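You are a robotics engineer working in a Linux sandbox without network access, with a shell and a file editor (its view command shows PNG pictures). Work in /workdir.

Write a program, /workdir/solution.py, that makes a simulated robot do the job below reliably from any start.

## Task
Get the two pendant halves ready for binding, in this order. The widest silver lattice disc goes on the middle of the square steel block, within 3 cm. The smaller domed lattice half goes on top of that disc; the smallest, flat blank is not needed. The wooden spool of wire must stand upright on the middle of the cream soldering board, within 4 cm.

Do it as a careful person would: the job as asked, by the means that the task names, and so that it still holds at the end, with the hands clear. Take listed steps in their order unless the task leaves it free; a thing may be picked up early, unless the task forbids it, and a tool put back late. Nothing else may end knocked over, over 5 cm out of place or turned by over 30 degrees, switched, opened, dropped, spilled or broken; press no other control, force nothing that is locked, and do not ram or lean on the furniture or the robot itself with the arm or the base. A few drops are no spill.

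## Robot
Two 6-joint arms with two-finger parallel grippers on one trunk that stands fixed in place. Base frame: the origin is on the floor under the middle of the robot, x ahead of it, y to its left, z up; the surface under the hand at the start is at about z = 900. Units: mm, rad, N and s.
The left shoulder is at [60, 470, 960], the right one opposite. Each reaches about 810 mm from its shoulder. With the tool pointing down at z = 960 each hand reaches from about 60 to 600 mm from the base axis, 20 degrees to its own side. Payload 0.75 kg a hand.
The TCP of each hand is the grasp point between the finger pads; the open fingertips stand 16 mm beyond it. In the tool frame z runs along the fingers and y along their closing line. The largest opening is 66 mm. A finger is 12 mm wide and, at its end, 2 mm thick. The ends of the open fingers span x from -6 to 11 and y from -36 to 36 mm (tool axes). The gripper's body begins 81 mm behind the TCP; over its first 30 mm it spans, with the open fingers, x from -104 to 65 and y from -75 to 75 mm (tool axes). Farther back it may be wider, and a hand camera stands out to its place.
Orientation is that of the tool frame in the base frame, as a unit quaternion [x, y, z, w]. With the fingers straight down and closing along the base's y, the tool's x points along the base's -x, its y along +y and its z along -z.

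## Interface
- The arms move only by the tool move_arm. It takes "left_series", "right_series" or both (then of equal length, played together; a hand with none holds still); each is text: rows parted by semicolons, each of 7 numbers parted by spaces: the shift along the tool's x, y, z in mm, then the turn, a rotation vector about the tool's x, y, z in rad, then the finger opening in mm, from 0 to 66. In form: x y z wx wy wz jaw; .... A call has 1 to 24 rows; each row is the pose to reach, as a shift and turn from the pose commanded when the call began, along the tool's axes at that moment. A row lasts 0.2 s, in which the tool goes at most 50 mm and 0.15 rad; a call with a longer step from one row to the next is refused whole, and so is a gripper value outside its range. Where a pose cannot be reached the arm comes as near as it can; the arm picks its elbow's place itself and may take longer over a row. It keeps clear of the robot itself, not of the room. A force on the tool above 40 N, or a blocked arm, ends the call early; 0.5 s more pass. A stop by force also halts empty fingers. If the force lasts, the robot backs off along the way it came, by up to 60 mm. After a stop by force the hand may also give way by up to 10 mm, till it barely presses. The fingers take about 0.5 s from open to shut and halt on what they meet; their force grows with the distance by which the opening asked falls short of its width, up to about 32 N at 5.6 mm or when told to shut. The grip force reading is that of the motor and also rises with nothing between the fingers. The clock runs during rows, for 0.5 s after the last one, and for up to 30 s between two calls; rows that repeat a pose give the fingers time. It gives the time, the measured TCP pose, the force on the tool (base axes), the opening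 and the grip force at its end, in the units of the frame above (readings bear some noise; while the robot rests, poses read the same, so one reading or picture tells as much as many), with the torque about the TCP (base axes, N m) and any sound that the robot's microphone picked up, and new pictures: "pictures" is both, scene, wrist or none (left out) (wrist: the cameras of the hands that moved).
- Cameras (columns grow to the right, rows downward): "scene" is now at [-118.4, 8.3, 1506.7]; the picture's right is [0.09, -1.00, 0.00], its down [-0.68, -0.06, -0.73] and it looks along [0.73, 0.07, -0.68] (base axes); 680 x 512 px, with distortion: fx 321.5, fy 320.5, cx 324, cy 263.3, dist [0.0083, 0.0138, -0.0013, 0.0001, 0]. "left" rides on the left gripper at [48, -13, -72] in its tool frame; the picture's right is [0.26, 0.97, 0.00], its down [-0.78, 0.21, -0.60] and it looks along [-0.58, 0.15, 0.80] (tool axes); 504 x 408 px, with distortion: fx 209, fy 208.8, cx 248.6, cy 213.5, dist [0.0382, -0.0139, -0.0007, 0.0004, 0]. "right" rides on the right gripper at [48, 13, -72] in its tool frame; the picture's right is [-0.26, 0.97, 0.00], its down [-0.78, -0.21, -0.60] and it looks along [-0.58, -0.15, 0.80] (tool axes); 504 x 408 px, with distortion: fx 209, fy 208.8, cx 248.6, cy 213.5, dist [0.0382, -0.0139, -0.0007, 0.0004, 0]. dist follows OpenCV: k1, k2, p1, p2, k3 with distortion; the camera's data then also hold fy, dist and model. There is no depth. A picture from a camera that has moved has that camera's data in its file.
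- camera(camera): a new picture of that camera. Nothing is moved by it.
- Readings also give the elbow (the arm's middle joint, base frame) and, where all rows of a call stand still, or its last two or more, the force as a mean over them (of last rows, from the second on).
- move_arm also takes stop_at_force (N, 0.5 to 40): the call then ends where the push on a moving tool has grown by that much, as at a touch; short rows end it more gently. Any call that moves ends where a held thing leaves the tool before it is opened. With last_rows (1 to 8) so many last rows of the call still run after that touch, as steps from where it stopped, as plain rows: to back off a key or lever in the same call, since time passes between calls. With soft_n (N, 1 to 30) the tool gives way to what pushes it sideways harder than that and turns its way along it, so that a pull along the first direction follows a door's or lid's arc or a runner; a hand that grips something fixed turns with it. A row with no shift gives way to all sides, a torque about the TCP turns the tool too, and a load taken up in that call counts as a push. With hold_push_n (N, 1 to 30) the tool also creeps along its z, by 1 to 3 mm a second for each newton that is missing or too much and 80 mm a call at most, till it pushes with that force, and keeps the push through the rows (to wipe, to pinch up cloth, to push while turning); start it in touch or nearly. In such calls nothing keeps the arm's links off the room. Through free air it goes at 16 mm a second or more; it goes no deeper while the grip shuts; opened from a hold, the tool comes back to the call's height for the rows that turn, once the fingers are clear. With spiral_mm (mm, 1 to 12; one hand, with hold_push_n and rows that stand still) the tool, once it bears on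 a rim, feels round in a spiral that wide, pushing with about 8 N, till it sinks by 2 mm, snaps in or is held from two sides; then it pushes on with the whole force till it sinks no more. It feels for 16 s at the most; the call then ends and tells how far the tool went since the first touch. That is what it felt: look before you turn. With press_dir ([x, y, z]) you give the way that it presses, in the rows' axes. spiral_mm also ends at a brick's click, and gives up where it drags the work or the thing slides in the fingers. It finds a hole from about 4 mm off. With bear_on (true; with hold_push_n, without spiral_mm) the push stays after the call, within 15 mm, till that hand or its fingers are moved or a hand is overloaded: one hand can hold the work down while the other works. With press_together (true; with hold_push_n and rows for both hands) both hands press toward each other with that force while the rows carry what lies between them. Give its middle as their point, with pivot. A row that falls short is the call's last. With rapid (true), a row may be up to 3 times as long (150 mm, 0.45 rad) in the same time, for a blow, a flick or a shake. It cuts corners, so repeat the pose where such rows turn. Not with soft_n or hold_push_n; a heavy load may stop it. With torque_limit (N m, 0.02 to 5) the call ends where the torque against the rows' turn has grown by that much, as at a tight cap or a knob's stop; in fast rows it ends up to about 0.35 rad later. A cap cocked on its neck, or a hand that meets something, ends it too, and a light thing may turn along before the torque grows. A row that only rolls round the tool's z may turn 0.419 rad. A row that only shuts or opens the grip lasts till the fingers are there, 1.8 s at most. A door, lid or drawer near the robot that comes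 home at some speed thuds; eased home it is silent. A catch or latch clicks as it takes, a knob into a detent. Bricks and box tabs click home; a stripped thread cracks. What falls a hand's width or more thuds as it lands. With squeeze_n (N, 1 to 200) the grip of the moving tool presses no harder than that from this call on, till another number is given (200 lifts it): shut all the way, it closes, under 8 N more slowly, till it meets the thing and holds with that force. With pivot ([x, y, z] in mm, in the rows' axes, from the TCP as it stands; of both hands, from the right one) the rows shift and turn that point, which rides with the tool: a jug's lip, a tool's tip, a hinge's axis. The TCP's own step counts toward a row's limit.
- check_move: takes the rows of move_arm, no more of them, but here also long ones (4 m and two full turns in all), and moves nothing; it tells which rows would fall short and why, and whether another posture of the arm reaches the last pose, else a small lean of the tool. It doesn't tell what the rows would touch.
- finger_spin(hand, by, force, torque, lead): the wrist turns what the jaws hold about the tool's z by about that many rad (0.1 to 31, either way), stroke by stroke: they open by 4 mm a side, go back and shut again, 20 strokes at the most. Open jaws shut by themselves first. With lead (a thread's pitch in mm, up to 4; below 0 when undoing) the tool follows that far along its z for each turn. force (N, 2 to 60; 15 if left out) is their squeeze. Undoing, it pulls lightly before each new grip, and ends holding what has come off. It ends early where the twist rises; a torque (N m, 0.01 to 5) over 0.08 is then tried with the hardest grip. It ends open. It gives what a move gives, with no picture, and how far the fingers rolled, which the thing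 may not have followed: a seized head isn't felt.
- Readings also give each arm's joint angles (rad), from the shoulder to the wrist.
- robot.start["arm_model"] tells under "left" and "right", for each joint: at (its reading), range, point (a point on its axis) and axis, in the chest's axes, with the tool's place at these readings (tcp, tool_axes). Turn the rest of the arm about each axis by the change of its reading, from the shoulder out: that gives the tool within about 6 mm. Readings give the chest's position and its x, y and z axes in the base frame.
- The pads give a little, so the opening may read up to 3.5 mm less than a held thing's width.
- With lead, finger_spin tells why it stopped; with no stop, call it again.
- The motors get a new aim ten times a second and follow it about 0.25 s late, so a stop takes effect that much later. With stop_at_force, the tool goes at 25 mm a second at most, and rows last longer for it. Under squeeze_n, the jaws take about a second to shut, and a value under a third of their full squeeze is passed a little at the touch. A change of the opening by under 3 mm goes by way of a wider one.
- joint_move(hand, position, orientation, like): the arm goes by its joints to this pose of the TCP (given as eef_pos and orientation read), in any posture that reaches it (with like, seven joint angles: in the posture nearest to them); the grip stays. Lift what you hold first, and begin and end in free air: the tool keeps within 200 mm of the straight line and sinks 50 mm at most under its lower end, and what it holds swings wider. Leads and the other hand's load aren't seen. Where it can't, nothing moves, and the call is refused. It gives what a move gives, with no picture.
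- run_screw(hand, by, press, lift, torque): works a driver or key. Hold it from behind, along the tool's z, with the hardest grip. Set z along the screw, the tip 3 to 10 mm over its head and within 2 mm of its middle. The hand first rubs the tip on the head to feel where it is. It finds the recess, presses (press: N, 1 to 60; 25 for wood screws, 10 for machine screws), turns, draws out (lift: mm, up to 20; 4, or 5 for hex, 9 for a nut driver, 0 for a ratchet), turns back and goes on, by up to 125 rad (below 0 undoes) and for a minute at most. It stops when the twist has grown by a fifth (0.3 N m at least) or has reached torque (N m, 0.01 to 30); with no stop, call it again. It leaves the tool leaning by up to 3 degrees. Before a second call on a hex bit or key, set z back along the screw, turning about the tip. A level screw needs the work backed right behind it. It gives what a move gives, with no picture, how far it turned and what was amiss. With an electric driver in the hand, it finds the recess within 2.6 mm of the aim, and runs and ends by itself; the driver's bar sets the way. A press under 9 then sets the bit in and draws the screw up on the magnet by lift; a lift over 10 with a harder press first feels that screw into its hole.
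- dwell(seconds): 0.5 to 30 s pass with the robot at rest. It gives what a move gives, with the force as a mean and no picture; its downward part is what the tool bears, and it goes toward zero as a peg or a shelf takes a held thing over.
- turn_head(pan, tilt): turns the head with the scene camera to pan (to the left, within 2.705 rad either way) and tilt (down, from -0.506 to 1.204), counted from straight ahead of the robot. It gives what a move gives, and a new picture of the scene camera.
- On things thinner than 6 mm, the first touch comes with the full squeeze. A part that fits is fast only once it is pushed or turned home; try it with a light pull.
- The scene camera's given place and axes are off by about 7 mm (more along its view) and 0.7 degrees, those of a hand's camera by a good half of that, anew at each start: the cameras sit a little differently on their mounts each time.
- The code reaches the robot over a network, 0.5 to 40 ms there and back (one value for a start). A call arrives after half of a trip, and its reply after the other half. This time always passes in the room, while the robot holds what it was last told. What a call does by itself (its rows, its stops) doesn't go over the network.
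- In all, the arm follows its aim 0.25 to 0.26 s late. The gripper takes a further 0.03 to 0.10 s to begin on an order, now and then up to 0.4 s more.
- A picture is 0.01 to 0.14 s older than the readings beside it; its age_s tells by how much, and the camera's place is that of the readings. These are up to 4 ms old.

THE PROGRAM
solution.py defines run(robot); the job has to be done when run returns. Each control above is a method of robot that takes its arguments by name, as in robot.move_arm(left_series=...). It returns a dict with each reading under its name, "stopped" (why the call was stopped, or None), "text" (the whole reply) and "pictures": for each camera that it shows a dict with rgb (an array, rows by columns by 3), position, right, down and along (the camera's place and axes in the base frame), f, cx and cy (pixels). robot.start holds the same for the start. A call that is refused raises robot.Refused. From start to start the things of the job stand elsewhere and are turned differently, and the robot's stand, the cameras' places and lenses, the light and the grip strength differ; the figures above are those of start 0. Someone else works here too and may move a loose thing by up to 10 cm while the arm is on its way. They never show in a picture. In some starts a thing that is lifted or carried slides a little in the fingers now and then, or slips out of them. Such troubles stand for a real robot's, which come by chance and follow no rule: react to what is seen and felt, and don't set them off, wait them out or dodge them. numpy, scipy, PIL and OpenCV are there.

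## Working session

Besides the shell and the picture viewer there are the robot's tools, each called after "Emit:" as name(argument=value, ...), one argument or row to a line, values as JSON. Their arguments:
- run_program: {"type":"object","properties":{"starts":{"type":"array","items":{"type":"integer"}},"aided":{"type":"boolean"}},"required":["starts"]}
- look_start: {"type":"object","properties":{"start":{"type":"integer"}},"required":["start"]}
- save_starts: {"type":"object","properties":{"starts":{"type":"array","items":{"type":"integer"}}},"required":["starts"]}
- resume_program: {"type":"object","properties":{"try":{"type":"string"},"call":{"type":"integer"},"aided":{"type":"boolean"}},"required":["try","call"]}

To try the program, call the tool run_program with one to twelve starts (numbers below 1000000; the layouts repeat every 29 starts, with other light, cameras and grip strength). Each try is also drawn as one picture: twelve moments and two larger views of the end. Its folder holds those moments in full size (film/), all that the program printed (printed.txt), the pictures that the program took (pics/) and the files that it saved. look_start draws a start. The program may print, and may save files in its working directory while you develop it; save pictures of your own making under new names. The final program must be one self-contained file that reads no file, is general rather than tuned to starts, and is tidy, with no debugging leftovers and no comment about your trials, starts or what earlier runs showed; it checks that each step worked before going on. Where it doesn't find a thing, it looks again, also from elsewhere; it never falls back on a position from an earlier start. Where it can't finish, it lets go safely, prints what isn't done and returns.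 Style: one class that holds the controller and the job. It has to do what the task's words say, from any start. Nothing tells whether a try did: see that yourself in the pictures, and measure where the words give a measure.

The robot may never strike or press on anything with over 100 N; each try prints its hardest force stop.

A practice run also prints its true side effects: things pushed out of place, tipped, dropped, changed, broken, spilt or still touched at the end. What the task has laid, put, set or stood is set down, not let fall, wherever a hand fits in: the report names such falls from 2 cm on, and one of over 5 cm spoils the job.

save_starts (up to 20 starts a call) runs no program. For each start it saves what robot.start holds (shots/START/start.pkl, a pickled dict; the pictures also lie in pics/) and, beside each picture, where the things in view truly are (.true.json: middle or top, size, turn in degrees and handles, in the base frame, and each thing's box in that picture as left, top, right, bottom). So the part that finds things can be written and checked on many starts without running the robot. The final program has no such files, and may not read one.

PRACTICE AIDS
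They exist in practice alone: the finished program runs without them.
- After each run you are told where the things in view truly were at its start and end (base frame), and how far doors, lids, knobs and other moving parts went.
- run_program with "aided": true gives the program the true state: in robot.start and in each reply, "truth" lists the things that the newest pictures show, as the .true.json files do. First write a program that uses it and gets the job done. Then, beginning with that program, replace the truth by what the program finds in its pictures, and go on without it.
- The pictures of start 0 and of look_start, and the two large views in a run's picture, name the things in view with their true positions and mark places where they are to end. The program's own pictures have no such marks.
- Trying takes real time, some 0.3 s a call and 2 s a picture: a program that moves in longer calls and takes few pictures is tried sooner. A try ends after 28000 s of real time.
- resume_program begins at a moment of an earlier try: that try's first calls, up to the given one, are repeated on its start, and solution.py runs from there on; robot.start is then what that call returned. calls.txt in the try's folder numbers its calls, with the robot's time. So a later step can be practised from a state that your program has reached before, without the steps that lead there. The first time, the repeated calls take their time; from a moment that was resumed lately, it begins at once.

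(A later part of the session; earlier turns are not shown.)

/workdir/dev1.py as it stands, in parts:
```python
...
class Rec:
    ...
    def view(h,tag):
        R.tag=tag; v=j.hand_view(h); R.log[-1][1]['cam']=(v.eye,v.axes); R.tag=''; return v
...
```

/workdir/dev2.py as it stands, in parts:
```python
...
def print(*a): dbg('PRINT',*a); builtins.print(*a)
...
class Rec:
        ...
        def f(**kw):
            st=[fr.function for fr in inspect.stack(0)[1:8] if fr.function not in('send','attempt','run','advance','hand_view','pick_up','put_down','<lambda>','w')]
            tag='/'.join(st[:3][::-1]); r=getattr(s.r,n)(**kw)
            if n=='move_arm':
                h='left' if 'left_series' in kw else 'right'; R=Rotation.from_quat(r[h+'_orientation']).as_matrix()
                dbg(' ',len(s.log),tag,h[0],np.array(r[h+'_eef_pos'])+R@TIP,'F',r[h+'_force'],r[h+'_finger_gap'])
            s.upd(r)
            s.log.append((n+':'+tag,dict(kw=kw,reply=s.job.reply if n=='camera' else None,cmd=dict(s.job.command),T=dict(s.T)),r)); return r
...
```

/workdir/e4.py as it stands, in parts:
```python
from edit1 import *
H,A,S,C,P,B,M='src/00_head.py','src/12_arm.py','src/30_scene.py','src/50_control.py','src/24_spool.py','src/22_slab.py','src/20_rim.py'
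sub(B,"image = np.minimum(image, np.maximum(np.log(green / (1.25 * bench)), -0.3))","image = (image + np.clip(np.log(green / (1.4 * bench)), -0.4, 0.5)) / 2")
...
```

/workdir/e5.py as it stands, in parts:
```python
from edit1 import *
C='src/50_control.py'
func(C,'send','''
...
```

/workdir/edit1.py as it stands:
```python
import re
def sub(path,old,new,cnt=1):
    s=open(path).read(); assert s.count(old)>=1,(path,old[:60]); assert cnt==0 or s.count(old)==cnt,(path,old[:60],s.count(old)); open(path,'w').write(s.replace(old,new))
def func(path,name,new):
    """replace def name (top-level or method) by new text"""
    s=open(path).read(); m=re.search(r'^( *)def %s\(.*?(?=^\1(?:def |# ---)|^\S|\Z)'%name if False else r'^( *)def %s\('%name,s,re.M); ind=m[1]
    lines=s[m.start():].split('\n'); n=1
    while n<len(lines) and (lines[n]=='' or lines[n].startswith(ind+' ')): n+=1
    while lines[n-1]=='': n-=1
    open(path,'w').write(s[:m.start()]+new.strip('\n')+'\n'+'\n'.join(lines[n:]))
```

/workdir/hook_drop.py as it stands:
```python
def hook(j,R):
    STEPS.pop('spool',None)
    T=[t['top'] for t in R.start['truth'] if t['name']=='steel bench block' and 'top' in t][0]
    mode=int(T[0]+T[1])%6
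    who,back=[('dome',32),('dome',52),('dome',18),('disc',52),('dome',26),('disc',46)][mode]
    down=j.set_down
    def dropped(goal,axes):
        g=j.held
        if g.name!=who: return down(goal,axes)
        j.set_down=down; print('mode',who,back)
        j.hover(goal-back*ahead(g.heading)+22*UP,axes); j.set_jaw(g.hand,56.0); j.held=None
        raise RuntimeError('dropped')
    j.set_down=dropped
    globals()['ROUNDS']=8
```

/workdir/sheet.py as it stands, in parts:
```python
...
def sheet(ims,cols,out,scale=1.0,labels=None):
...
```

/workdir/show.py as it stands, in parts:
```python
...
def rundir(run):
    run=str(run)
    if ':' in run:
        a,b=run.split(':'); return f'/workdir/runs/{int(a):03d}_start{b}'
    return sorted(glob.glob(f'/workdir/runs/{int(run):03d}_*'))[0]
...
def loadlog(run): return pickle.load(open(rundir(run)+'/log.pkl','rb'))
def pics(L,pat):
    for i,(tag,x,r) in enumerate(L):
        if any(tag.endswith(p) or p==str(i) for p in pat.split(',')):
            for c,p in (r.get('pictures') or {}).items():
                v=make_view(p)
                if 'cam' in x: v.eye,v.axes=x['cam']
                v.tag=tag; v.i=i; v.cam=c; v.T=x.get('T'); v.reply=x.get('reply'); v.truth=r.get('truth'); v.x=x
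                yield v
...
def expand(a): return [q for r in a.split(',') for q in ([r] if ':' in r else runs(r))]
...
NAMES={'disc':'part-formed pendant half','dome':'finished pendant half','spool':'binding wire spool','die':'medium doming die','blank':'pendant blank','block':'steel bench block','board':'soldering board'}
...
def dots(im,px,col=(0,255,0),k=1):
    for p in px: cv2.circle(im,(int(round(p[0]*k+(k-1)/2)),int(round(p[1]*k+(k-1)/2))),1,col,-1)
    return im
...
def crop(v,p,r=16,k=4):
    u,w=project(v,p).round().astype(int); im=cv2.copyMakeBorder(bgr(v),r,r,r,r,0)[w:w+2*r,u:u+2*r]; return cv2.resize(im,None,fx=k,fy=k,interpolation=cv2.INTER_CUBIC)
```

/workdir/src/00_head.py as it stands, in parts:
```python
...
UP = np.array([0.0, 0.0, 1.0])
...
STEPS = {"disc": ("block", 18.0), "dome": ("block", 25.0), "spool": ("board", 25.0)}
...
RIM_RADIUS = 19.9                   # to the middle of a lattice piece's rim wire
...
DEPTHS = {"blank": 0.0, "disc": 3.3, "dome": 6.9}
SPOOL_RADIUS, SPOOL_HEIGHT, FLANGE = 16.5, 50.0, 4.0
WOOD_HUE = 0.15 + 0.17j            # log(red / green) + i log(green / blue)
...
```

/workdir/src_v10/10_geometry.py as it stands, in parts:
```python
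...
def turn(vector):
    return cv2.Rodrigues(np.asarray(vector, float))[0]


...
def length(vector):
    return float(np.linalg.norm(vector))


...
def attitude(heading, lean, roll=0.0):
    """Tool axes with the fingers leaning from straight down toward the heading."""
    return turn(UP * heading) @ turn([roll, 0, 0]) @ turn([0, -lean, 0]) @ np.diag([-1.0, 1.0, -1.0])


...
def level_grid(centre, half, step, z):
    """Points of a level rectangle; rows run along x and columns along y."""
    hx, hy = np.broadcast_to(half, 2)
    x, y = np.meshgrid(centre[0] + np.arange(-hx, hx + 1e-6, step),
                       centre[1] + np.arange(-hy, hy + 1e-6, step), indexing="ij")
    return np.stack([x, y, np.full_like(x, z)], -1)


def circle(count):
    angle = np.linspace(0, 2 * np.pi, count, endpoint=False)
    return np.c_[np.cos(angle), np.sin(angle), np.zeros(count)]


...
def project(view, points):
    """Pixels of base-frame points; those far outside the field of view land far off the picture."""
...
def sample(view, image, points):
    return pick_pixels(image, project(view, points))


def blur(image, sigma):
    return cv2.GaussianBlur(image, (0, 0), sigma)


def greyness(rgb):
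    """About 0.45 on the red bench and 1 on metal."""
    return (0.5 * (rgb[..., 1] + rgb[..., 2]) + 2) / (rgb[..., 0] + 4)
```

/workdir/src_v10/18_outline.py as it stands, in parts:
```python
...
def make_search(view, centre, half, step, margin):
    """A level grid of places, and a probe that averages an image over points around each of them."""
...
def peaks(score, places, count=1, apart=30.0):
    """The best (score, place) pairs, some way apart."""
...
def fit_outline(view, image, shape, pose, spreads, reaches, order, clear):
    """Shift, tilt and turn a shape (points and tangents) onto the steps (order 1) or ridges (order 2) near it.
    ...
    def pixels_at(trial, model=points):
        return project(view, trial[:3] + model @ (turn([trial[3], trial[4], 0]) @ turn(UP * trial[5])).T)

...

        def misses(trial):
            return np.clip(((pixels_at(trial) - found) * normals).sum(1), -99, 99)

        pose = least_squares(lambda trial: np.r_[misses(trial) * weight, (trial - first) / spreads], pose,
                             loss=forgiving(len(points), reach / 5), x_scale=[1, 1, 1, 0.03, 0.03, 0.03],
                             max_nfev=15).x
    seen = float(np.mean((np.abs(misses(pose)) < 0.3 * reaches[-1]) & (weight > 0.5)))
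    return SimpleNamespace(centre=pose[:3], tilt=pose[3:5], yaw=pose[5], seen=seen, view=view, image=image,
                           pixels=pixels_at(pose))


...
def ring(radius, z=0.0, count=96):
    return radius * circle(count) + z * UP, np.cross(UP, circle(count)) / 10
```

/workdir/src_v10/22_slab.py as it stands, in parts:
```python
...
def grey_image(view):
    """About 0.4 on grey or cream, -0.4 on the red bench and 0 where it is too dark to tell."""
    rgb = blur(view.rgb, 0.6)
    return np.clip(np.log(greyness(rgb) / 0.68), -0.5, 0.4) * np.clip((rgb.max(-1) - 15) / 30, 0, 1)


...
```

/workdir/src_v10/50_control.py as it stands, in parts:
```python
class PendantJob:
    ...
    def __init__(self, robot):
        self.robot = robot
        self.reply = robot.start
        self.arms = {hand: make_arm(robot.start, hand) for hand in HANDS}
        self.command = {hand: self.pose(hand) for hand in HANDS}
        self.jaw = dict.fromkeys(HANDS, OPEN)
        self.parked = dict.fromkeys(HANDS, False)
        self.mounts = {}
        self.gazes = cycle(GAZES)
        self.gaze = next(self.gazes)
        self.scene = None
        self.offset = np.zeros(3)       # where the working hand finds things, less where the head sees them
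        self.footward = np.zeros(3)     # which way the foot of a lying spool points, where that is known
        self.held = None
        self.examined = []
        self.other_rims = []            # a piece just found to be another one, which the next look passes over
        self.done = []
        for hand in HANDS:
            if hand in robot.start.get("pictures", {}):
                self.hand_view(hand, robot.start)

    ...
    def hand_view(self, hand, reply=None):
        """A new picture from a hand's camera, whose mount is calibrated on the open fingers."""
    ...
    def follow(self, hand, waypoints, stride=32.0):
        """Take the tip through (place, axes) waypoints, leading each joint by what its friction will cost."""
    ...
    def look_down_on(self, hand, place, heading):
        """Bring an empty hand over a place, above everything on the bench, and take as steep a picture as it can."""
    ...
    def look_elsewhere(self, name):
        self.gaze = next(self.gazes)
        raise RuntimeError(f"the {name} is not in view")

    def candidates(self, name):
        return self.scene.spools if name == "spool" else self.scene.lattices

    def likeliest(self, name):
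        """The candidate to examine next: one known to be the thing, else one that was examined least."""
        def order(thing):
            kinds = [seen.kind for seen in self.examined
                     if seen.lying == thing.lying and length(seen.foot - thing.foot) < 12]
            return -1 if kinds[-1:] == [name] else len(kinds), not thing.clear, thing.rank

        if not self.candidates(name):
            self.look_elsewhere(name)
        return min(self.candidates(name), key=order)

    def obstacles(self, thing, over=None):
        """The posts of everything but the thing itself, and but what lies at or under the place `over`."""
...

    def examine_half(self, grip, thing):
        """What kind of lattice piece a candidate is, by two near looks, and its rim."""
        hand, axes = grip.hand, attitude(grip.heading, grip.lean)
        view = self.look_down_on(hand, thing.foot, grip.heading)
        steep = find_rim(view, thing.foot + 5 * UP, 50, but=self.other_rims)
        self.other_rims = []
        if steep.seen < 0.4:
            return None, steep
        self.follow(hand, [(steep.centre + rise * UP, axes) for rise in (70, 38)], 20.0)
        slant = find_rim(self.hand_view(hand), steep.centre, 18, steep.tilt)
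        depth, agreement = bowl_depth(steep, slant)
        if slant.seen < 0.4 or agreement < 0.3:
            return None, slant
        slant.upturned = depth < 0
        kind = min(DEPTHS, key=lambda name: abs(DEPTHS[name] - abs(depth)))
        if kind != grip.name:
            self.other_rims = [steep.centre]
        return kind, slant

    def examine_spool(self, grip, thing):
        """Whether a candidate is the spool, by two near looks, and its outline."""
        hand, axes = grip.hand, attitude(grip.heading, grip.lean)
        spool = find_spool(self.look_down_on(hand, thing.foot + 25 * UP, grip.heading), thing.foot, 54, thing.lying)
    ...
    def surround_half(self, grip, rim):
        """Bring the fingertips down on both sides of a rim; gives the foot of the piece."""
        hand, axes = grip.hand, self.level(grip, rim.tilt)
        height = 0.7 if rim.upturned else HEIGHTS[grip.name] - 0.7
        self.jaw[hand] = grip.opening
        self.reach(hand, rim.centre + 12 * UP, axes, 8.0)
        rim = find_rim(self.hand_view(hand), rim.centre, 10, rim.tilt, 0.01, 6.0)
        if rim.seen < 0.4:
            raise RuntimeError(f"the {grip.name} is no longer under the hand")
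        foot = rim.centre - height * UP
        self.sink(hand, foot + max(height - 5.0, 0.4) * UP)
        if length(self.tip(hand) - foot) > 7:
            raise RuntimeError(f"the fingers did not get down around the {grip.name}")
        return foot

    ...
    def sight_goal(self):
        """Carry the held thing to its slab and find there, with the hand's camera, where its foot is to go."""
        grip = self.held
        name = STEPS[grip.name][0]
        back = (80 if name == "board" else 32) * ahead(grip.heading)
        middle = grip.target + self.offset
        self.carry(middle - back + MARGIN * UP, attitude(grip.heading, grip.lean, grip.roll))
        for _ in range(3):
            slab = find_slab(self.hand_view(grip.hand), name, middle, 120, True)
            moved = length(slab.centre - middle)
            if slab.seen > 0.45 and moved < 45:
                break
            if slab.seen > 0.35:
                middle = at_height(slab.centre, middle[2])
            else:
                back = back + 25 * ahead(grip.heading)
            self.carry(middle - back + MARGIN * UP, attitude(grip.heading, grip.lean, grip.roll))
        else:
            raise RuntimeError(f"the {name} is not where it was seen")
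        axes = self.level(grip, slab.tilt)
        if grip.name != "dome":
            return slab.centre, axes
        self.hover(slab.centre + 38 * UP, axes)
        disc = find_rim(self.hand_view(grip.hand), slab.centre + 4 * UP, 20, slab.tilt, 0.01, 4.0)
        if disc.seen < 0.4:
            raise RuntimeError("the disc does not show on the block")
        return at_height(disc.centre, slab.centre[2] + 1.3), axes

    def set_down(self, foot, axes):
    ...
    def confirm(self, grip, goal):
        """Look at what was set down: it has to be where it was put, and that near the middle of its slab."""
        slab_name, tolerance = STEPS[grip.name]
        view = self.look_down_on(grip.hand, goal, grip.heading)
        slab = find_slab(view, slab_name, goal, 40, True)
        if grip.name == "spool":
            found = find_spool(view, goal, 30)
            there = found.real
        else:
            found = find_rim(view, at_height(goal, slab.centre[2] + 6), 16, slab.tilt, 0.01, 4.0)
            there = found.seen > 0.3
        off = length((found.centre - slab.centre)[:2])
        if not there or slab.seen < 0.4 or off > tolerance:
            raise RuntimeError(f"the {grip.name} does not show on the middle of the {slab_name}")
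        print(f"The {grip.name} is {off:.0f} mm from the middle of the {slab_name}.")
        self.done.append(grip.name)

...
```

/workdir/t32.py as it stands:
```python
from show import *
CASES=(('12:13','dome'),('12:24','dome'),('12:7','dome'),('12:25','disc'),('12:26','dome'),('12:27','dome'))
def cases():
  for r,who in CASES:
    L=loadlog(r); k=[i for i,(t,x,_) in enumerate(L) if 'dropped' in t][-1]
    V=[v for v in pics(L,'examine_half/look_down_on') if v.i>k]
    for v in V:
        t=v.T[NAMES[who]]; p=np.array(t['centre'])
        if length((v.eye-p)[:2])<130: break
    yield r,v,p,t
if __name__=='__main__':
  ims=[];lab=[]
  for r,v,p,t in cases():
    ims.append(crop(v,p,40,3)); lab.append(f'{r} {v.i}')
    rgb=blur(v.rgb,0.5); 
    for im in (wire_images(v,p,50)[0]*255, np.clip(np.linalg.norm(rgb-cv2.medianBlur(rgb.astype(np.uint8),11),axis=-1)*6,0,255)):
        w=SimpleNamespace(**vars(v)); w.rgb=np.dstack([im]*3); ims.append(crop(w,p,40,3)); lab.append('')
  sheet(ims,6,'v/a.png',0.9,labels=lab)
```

View /workdir/v/a.png

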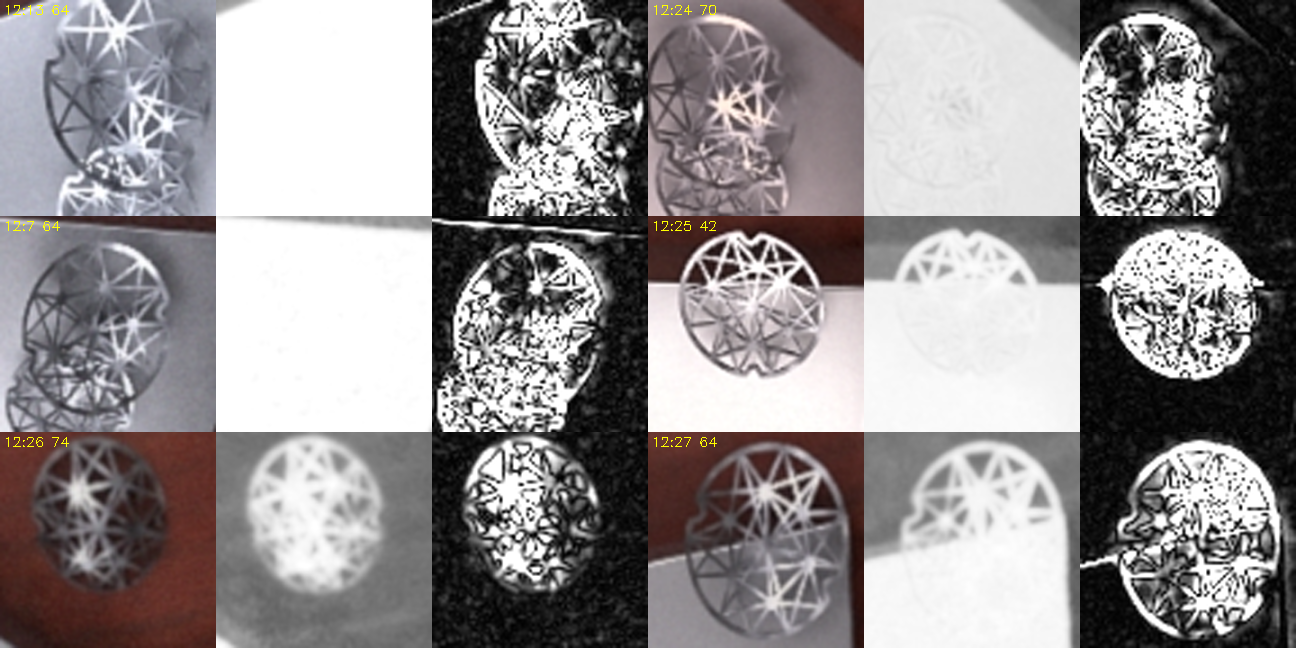

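```bash
cd /workdir && cat > src/20_rim.py <<'EOF'


# ---------------------------------------------------------- lattice pieces

def wire_images(view, guess, half):
    """For each ground, the likelier first, two images in which silver wire stands out: to search in and to fit to."""
    ground = float(np.percentile(greyness(sample(view, view.rgb, level_grid(guess, max(half, 25), 3, guess[2]))), 30))
    grey = blur(view.rgb.mean(-1), 0.5)
    contrast = np.abs(grey - cv2.medianBlur(grey.astype(np.uint8), 11))
    images = {"bench": (np.minimum(greyness(blur(view.rgb, 0.6)), 1.0),
                        view.rgb[..., 1:].mean(-1) - (ground if ground < 0.75 else 0.45) * view.rgb[..., 0]),
              "slab": (np.minimum(contrast / 25, 1.0), np.minimum(contrast, 40))}
    return dict(sorted(images.items(), reverse=ground >= 0.75))


def find_rim(view, guess, half, tilts=((0.0, 0.0),), tilt_spread=0.1, rise=14.0, but=()):
    """Centre and tilt of the lattice rim that shows best near the guess, and the share of it that is seen."""
    images = wire_images(view, guess, half)
    places, probe = make_search(view, guess, half, 1.0, 28)
    barred = sum(np.linalg.norm((places - place)[..., :2], axis=-1) < 15 for place in but)
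    fits = []
    for tilt, (coarse, fine) in product(tilts, images.values()):
        rim, best = circle(48) @ turn([*tilt, 0]).T, []
        for z in np.arange(-rise, rise + 1, 2.0):
            on, outside, inside = (probe(coarse, (RIM_RADIUS + offset) * rim + z * UP) for offset in (0, 3, -3))
            best += peaks(on - 0.85 * outside - 0.15 * inside - barred, places + z * UP)
        centre = max(best, key=lambda peak: peak[0])[1]
        fits.append(fit_outline(view, fine, ring(RIM_RADIUS), [*centre, *tilt, 0],
                                [50, 50, 50, tilt_spread, tilt_spread, 1e-3], (4, 3, 2, 2), 2, 2.0))
        if fits[-1].seen > 0.7:
            break
    return SimpleNamespace(**vars(max(fits, key=lambda fit: fit.seen)), view=view, images=images)


def bowl_depth(steep, slant):
    """Depth of a lattice below its rim at which two views of it agree best, and how well they do."""
    flat = level_grid([0, 0], 20, 0.4, 0)
    share = (flat ** 2).sum(-1) / RIM_RADIUS ** 2
    tilt = turn([*slant.tilt, 0])
    found = []
    for ground, depth in product(steep.images, np.arange(-10, 10.1, 0.25)):
        surface = (flat - UP * (depth * (1 - share))[..., None]) @ tilt.T
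        patterns = []
        for rim in (steep, slant):
            patch = sample(rim.view, rim.images[ground][1], rim.centre + surface)
            detail = blur(patch, 1.2) - blur(patch, 6)
            patterns.append((detail / np.sqrt(blur(detail ** 2, 10) + 1))[share < 0.6])
        found.append((np.nan_to_num(np.corrcoef(*patterns)[0, 1]), depth))
    return max(found)[::-1]
EOF
python3 - <<'EOF'
from edit1 import *
sub('src/18_outline.py','''seen=seen, view=view, image=image,
                           pixels=pixels_at(pose))''','seen=seen)')
p='src/50_control.py'
sub(p,'18, steep.tilt)','18, [steep.tilt])')
sub(p,'10, rim.tilt, 0.01','10, [rim.tilt], 0.01')
sub(p,'20, slab.tilt, 0.01','20, [slab.tilt], 0.01')
sub(p,'16, slab.tilt, 0.01','16, [slab.tilt], 0.01')
EOF
cat > t33.py <<'EOF'
from show import *
from t32 import CASES
TILTS=np.vstack([[0,0],0.35*circle(6)[:,:2]])
ims=[];lab=[]
for r,who in CASES+(('12:28','dome'),('12:19','disc')):
    L=loadlog(r); k=[i for i,(t,x,_) in enumerate(L) if 'dropped' in t][-1]
    V=[v for v in pics(L,'examine_half/look_down_on,examine_half') if v.i>k]; n=0
    for a,v in enumerate(V):
        if not v.tag.endswith('look_down_on'): continue
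        t=v.T[NAMES[who]]; p=np.array(t['centre'])
        if length((v.eye-p)[:2])>130 or n>=2: continue
        n+=1; t0=time.time(); s=find_rim(v,p+[10,-10,0],50,TILTS); out=f'{r} {v.i} {p} {t["tilt"]} | {s.centre} {np.degrees(s.tilt)} {s.seen:.2f} {time.time()-t0:.1f}s'
        def show(v,s):
            w=SimpleNamespace(**vars(v)); im=crop(v,s.centre,60,2); c=project(v,s.centre).round()
            dots(im,project(v,s.centre+ring(RIM_RADIUS,0,24)[0]@turn([*s.tilt,0]).T)-c+60,k=2); ims.append(im); lab.append(f'{r} {v.i}')
        show(v,s)
        if a+1<len(V) and V[a+1].tag.endswith('examine_half'):
            q=find_rim(V[a+1],s.centre,18,[s.tilt]); out+=f' | {q.centre} {np.degrees(q.tilt)} {q.seen:.2f} {np.array(bowl_depth(s,q))*[1,10]}'; show(V[a+1],q)
        print(out)
sheet(ims,6,'v/a.png',0.9,labels=lab)
EOF
python3 t33.py
```

```text
12:13 64 [475. 162. 925.] 6 | [501.8 144.1 913.3] [ 0.8 -2.2] 0.59 1.8s | [504.9 140.5 917.1] [2.5 2.1] 0.59 [10.   1.3]
12:13 71 [475. 162. 925.] 6 | [502.3 144.6 915.5] [-1.6 -1.8] 0.64 1.6s
12:24 70 [543. 200. 927.] 21 | [538.4 192.3 933.6] [-11.1 -16.9] 0.74 1.2s
12:24 74 [543. 200. 927.] 21 | [539.3 193.9 937.6] [-13.4 -13.6] 0.72 1.7s | [541.2 198.9 940.2] [-8.  -8.1] 0.48 [-10.    2.5]
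12:7 64 [580. 176. 927.] 22 | [579.  173.1 932.6] [-11.9 -17.7] 0.81 1.1s | [577.5 174.3 933.6] [-14.3 -17.1] 0.74 [7.8 8.7]
12:7 72 [580. 176. 927.] 22 | [578.3 173.7 935.6] [-16.1 -12.3] 0.73 0.8s
12:25 42 [549. 117. 922.] 0 | [541.2 120.3 932.3] [-2.2  3.7] 0.76 0.2s | [547.4 122.6 923.9] [-2.3  3.2] 0.82 [-1.8  6.3]
12:25 66 [549. 117. 922.] 0 | [541.3 120.  932. ] [-1.7  3.6] 0.82 0.1s | [547.3 122.1 923.6] [-2.2  3.1] 0.80 [-2.8  6.3]
12:26 74 [468. 242. 904.] 180 | [462.9 239.8 901.7] [-1.5 -0.5] 0.77 0.1s | [469.1 243.4 894.8] [-0.2  6.4] 0.65 [-10.   3.]
12:26 81 [468. 242. 904.] 180 | [528.4 178.8 901.7] [-20.6   0.1] 0.26 1.7s
12:27 64 [471. 194. 924.] 0 | [472.2 196.  933.7] [-6.5  5.6] 0.77 0.1s | [469.6 195.8 931.8] [ 0.8 -0.9] 0.81 [7.5 4.4]
12:27 71 [471. 194. 924.] 0 | [519.4 160.9 921.1] [ 0.8 -5.4] 0.76 1.8s
12:28 79 [496. -47. 924.] 0 | [496.2 -51.  927.1] [-1.  -0.6] 0.77 0.1s | [514.3 -42.3 933.3] [ 4.  -1.8] 0.22 [-10.    0.8]
12:28 124 [496. -47. 924.] 0 | [496.2 -50.9 926.8] [-1.1 -1.1] 0.73 0.2s | [495.1 -50.8 928.4] [0.  1.4] 0.70 [6.2 8.2]
12:19 26 [437. 135. 902.] 0 | [428.3 127.3 905.8] [-3.2  2.8] 0.91 0.1s | [435.4 135.  905. ] [-2.4  2.1] 0.94 [3.2 9. ]
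```

View /workdir/v/a.png

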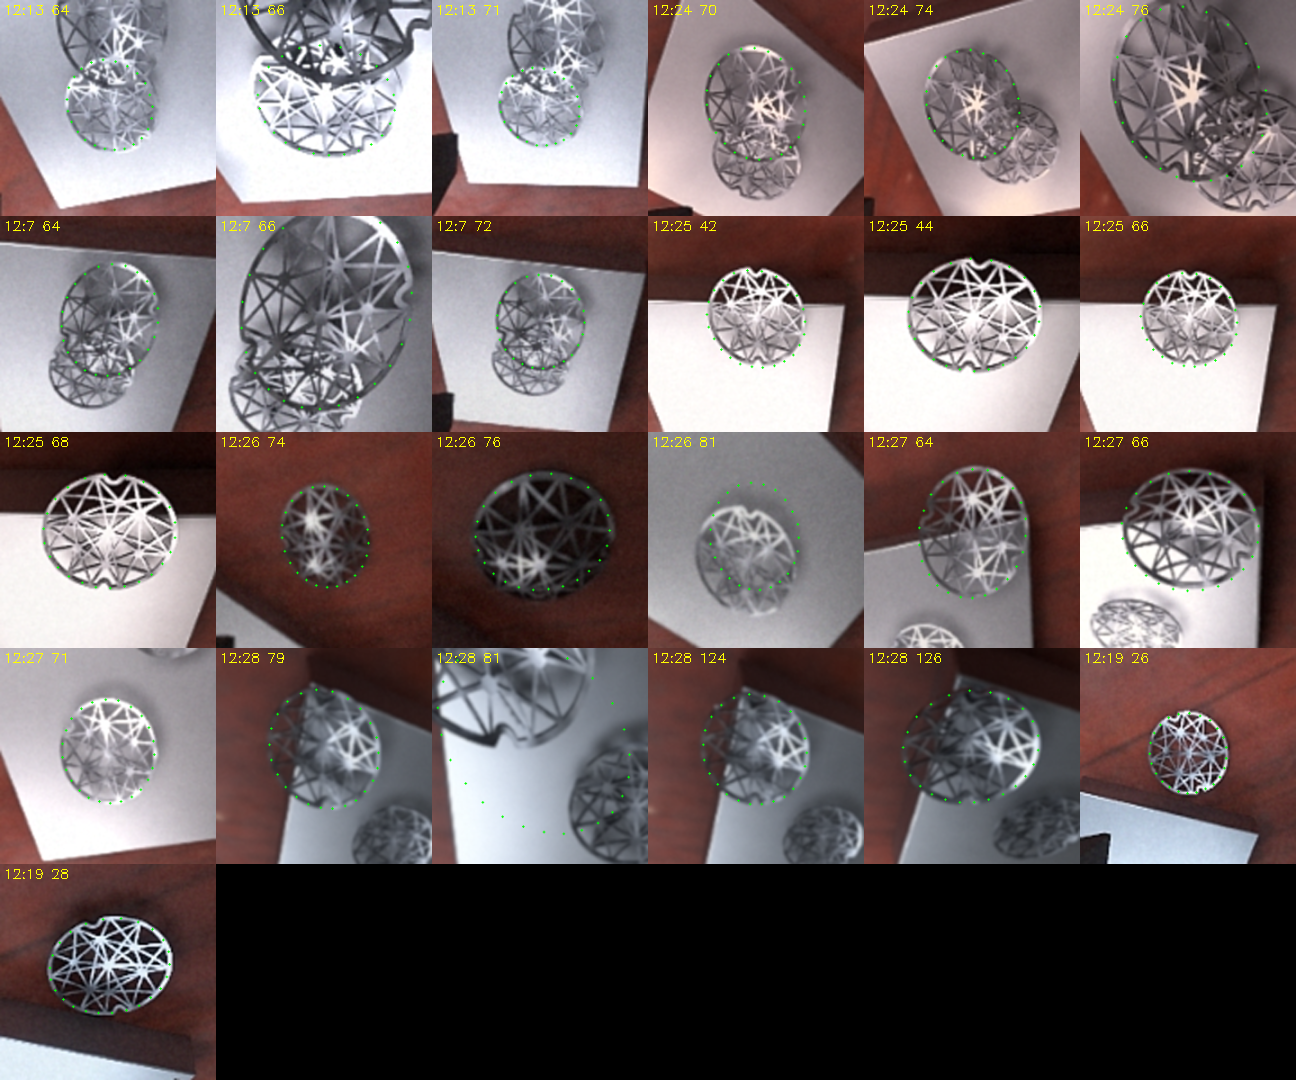

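```bash
cd /workdir && python3 - <<'EOF'
from edit1 import *
func('src/20_rim.py','find_rim','''
def find_rim(view, guess, half, tilts, tilt_spread=0.1, rise=14.0, but=()):
    """Centre and tilt of the lattice rim that shows best near the guess, and the share of it that is seen."""
    images = wire_images(view, guess, half)
    places, probe = make_search(view, guess, half, 1.0, 28)
    barred = sum(np.linalg.norm((places - place)[..., :2], axis=-1) < 15 for place in but)
    fits = []
    for tilt, (ground, (coarse, fine)) in product(tilts, images.items()):
        rim, best = circle(48) @ turn([*tilt, 0]).T, []
        for z in np.arange(-rise, rise + 1, 2.0):
            on, outside, inside = (probe(coarse, (RIM_RADIUS + offset) * rim + z * UP) for offset in (0, 3, -3))
            best += peaks(on - 0.85 * outside - 0.15 * inside - barred, places + z * UP)
        centre = max(best, key=lambda peak: peak[0])[1]
        fit = fit_outline(view, fine, ring(RIM_RADIUS), [*centre, *tilt, 0],
                          [50, 50, 50, tilt_spread, tilt_spread, 1e-3], (4, 3, 2, 2), 2, 2.0)
        if ground == "bench":
            fit.seen *= np.mean(sample(view, grey_image(view), (fit.centre + (RIM_RADIUS + 3) * rim)[None]) < 0.2)
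        fits.append(fit)
        if fit.seen > 0.7:
            break
    return SimpleNamespace(**vars(max(fits, key=lambda fit: fit.seen)), view=view, images=images)
''')
sub('src/20_rim.py','np.arange(-10, 10.1, 0.25)','np.arange(-14, 10.1, 0.25)')
sub('src/00_head.py','''SPOOL_RADIUS, SPOOL_HEIGHT''','''RIM_TILTS = ((0, 0), (0.35, 0), (0.18, 0.3), (-0.18, 0.3), (-0.35, 0), (-0.18, -0.3), (0.18, -0.3))
SPOOL_RADIUS, SPOOL_HEIGHT''')
p='src/50_control.py'
sub(p,'''        self.other_rims = []            # a piece just found to be another one, which the next look passes over
''','')
func(p,'likeliest','''
    def likeliest(self, name):
        """The candidate to examine next: one known to be the thing, else the one that disappointed least."""
        def order(thing):
            kinds = [seen.kind for seen in self.examined
                     if seen.lying == thing.lying and length(seen.foot - thing.foot) < 12]
            return -1 if kinds[-1:] == [name] else sum(4 if kind else 1 for kind in kinds), not thing.clear, thing.rank

        if not self.candidates(name):
            self.look_elsewhere(name)
        return min(self.candidates(name), key=order)
''')
func(p,'examine_half','''
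    def examine_half(self, grip, thing):
        """What kind of lattice piece a candidate is, by two near looks, and its rim.

        Pieces may lie close together, so a rim that the last look there did not take for this one is passed over.
        """
        hand, axes = grip.hand, attitude(grip.heading, grip.lean)
        last = [seen for seen in self.examined[:-1] if length(seen.foot - thing.foot) < 60][-1:]
        passed = [seen.rim for seen in last if seen.kind != grip.name and hasattr(seen, "rim")]
        view = self.look_down_on(hand, thing.foot, grip.heading)
        steep = find_rim(view, thing.foot + 5 * UP, 50, RIM_TILTS, but=passed)
        if steep.seen < 0.45:
            return None, steep
        thing.rim = steep.centre
        self.follow(hand, [(steep.centre + rise * UP, axes) for rise in (70, 38)], 20.0)
        slant = find_rim(self.hand_view(hand), steep.centre, 18, [steep.tilt])
        depth, agreement = bowl_depth(steep, slant)
        if slant.seen < 0.4 or agreement < 0.3:
            return None, slant
        slant.upturned = depth < -2     # only the piece that fell from the hand lies so
        return grip.name if slant.upturned else min(DEPTHS, key=lambda name: abs(DEPTHS[name] - depth)), slant
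''')
EOF
python3 t33.py | cut -c1-170
cat > t34.py <<'EOF'
from show import *
import re
from multiprocessing import Pool
def job(r):
    L=loadlog(r); txt=open(rundir(r)+'/debug.txt').read().split('\n'); out=[]; n=None; last=None; V={v.i:v for v in pics(L,','.join(str(i) for i in range(len(L)))) if v.cam!='scene'}
    for a,l in enumerate(txt):
        m=re.match(r'\s+(\d+) picture',l)
        if m: n=int(m[1])
        m=re.search(r'find_rim \[(.*?)\] tilt \[(.*?)\] seen (\S+)',l)
        if m:
            c=np.array(m[1].split(),float); t=np.radians(np.array(m[2].split(),float)); seen=float(m[3]); v=V[n]; tag=v.tag.split(':')[1]
            if tag.endswith('examine_half/look_down_on'): f=find_rim(v,c,50,RIM_TILTS)
            elif tag.endswith('examine_half'): f=find_rim(v,last.centre,18,[last.tilt])
            else: f=find_rim(v,c,12,[t],0.01,4.0)
            d=None; m=re.search(r'bowl_depth (\S+) (\S+)',txt[a+1])
            if m: d=(float(m[1]),float(m[2]),*bowl_depth(last,f))
            out.append((r,n,tag,seen,f.seen,length(f.centre-c),d)); last=f
    return out
if __name__=='__main__':
    A=sum(Pool(8).map(job,expand(sys.argv[1])),[]); print(len(A))
    for r,n,tag,s0,s1,e,d in A:
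        if e>1.5 or abs(s0-s1)>0.15 or (d and abs(d[0]-d[2])>0.6): print(r,n,tag,s0,round(s1,2),round(e,1),d and np.round(d,2))
EOF
nproc; OMP_NUM_THREADS=1 python3 t34.py 11
```

```text
12:13 64 [475. 162. 925.] 6 | [501.8 144.1 913.3] [ 0.8 -2.2] 0.59 1.5s | [504.9 140.5 917.1] [2.5 2.1] 0.59 [10.   1.3]
12:13 71 [475. 162. 925.] 6 | [502.3 144.6 915.5] [-1.6 -1.8] 0.64 1.4s
12:24 70 [543. 200. 927.] 21 | [538.4 192.3 933.6] [-11.1 -16.9] 0.74 1.0s
12:24 74 [543. 200. 927.] 21 | [539.3 193.9 937.6] [-13.4 -13.6] 0.72 0.8s | [541.2 198.9 940.2] [-8.  -8.1] 0.48 [-11.2   2.5]
12:7 64 [580. 176. 927.] 22 | [579.  173.1 932.6] [-11.9 -17.7] 0.81 1.1s | [577.5 174.3 933.6] [-14.3 -17.1] 0.74 [7.8 8.7]
12:7 72 [580. 176. 927.] 22 | [578.3 173.7 935.6] [-16.1 -12.3] 0.73 1.1s
12:25 42 [549. 117. 922.] 0 | [543.7 118.1 924.3] [-2.4  2.3] 0.81 0.3s | [547.4 122.6 923.9] [-2.3  3.2] 0.82 [4.5 8.1]
12:25 66 [549. 117. 922.] 0 | [543.9 118.2 924.6] [-2.3  2.9] 0.79 0.3s | [547.3 122.1 923.6] [-2.2  3.1] 0.81 [4.8 8.1]
12:26 74 [468. 242. 904.] 180 | [462.9 239.8 901.7] [-1.5 -0.5] 0.77 0.2s | [469.1 243.4 894.8] [-0.2  6.4] 0.65 [-12.5   5. ]
12:26 81 [468. 242. 904.] 180 | [528.4 178.8 901.7] [-20.6   0.1] 0.26 1.8s
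12:27 64 [471. 194. 924.] 0 | [472.7 196.4 927.2] [-2.  0.] 0.79 0.3s | [471.6 195.1 927.7] [-0.2 -0.6] 0.84 [7.2 4.7]
12:27 71 [471. 194. 924.] 0 | [519.4 160.9 921.1] [ 0.8 -5.4] 0.76 1.9s
12:28 79 [496. -47. 924.] 0 | [532.3 -13.3 922.8] [-0.4  1.4] 0.62 1.7s | [533.  -14.7 924.4] [-1.8  2.2] 0.69 [6.8 8.2]
12:28 124 [496. -47. 924.] 0 | [494.9 -51.2 928.5] [0.5 1.4] 0.60 1.8s | [495.1 -50.8 928.4] [0.  1.5] 0.65 [7.5 8.4]
12:19 26 [437. 135. 902.] 0 | [428.3 127.3 905.8] [-3.2  2.8] 0.91 0.1s | [435.4 135.  905. ] [-2.4  2.1] 0.94 [3.2 9. ]
2
127
11:11 10 surround_half 0.06 0.05 11.4 None
11:14 8 examine_half 0.74 0.48 18.2 [3.2 0.8 2.5 0.2]
11:16 9 surround_half 0.01 0.05 15.7 None
11:19 43 examine_half 0.22 0.22 0.0 [-10.    0.2   1.2   0.2]
11:20 55 sight_goal 0.5 0.47 1.8 None
11:21 9 surround_half 0.03 0.13 15.6 None
11:23 9 surround_half 0.0 0.0 18.9 None
```

```bash
cd /workdir && python3 - <<'EOF'
from edit1 import *
p='src/50_control.py'
sub(p,'18, [steep.tilt])','18, steep.tilt + 0.3 * RIM_TILTS)')
sub('src/00_head.py','RIM_TILTS = ((0, 0), (0.35, 0), (0.18, 0.3), (-0.18, 0.3), (-0.35, 0), (-0.18, -0.3), (0.18, -0.3))','RIM_TILTS = np.array([(0, 0), (0.35, 0), (0.18, 0.3), (-0.18, 0.3), (-0.35, 0), (-0.18, -0.3), (0.18, -0.3)])')
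sub(p,'''        if disc.seen < 0.4:
''','''        if disc.seen < 0.4:
            if length(grip.thing.foot - grip.target) < STEPS["disc"][1]:
                grip.thing.kind = "disc"
''')
sub('t33.py','18,[s.tilt])','18,s.tilt+0.3*RIM_TILTS)')
EOF
python3 t33.py | cut -c1-170 | grep '|.*|'; bash build.sh dev2.py hook_drop.py
```

```text
12:13 64 [475. 162. 925.] 6 | [501.8 144.1 913.3] [ 0.8 -2.2] 0.59 1.7s | [508.6 138.1 914.8] [4.9 6.9] 0.62 [10.  1.]
12:24 74 [543. 200. 927.] 21 | [539.3 193.9 937.6] [-13.4 -13.6] 0.72 1.0s | [539.7 198.3 937.9] [-12.5 -15.5] 0.55 [7.2 8.2]
12:7 64 [580. 176. 927.] 22 | [579.  173.1 932.6] [-11.9 -17.7] 0.81 0.9s | [577.5 174.3 933.6] [-14.3 -17.1] 0.74 [7.8 8.7]
12:25 42 [549. 117. 922.] 0 | [543.7 118.1 924.3] [-2.4  2.3] 0.81 0.2s | [547.4 122.6 923.9] [-2.3  3.2] 0.82 [4.5 8.1]
12:25 66 [549. 117. 922.] 0 | [543.9 118.2 924.6] [-2.3  2.9] 0.79 0.3s | [547.3 122.1 923.6] [-2.2  3.1] 0.81 [4.8 8.1]
12:26 74 [468. 242. 904.] 180 | [462.9 239.8 901.7] [-1.5 -0.5] 0.77 0.1s | [469.1 243.4 894.8] [-0.2  6.4] 0.65 [-12.5   5. ]
12:27 64 [471. 194. 924.] 0 | [472.7 196.4 927.2] [-2.  0.] 0.79 0.3s | [471.6 195.1 927.7] [-0.2 -0.6] 0.84 [7.2 4.7]
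12:28 79 [496. -47. 924.] 0 | [532.3 -13.3 922.8] [-0.4  1.4] 0.62 1.8s | [533.1 -14.7 924.3] [-1.2  2.1] 0.71 [6.8 8.2]
12:28 124 [496. -47. 924.] 0 | [494.9 -51.2 928.5] [0.5 1.4] 0.60 1.8s | [495.1 -50.8 928.3] [0.2 1.3] 0.70 [7.5 8.4]
12:19 26 [437. 135. 902.] 0 | [428.3 127.3 905.8] [-3.2  2.8] 0.91 0.1s | [435.4 135.  905. ] [-2.4  2.1] 0.94 [3.2 9. ]
unused ['NAMES', 'hook'] long []
missing attrs [] unused methods []
```

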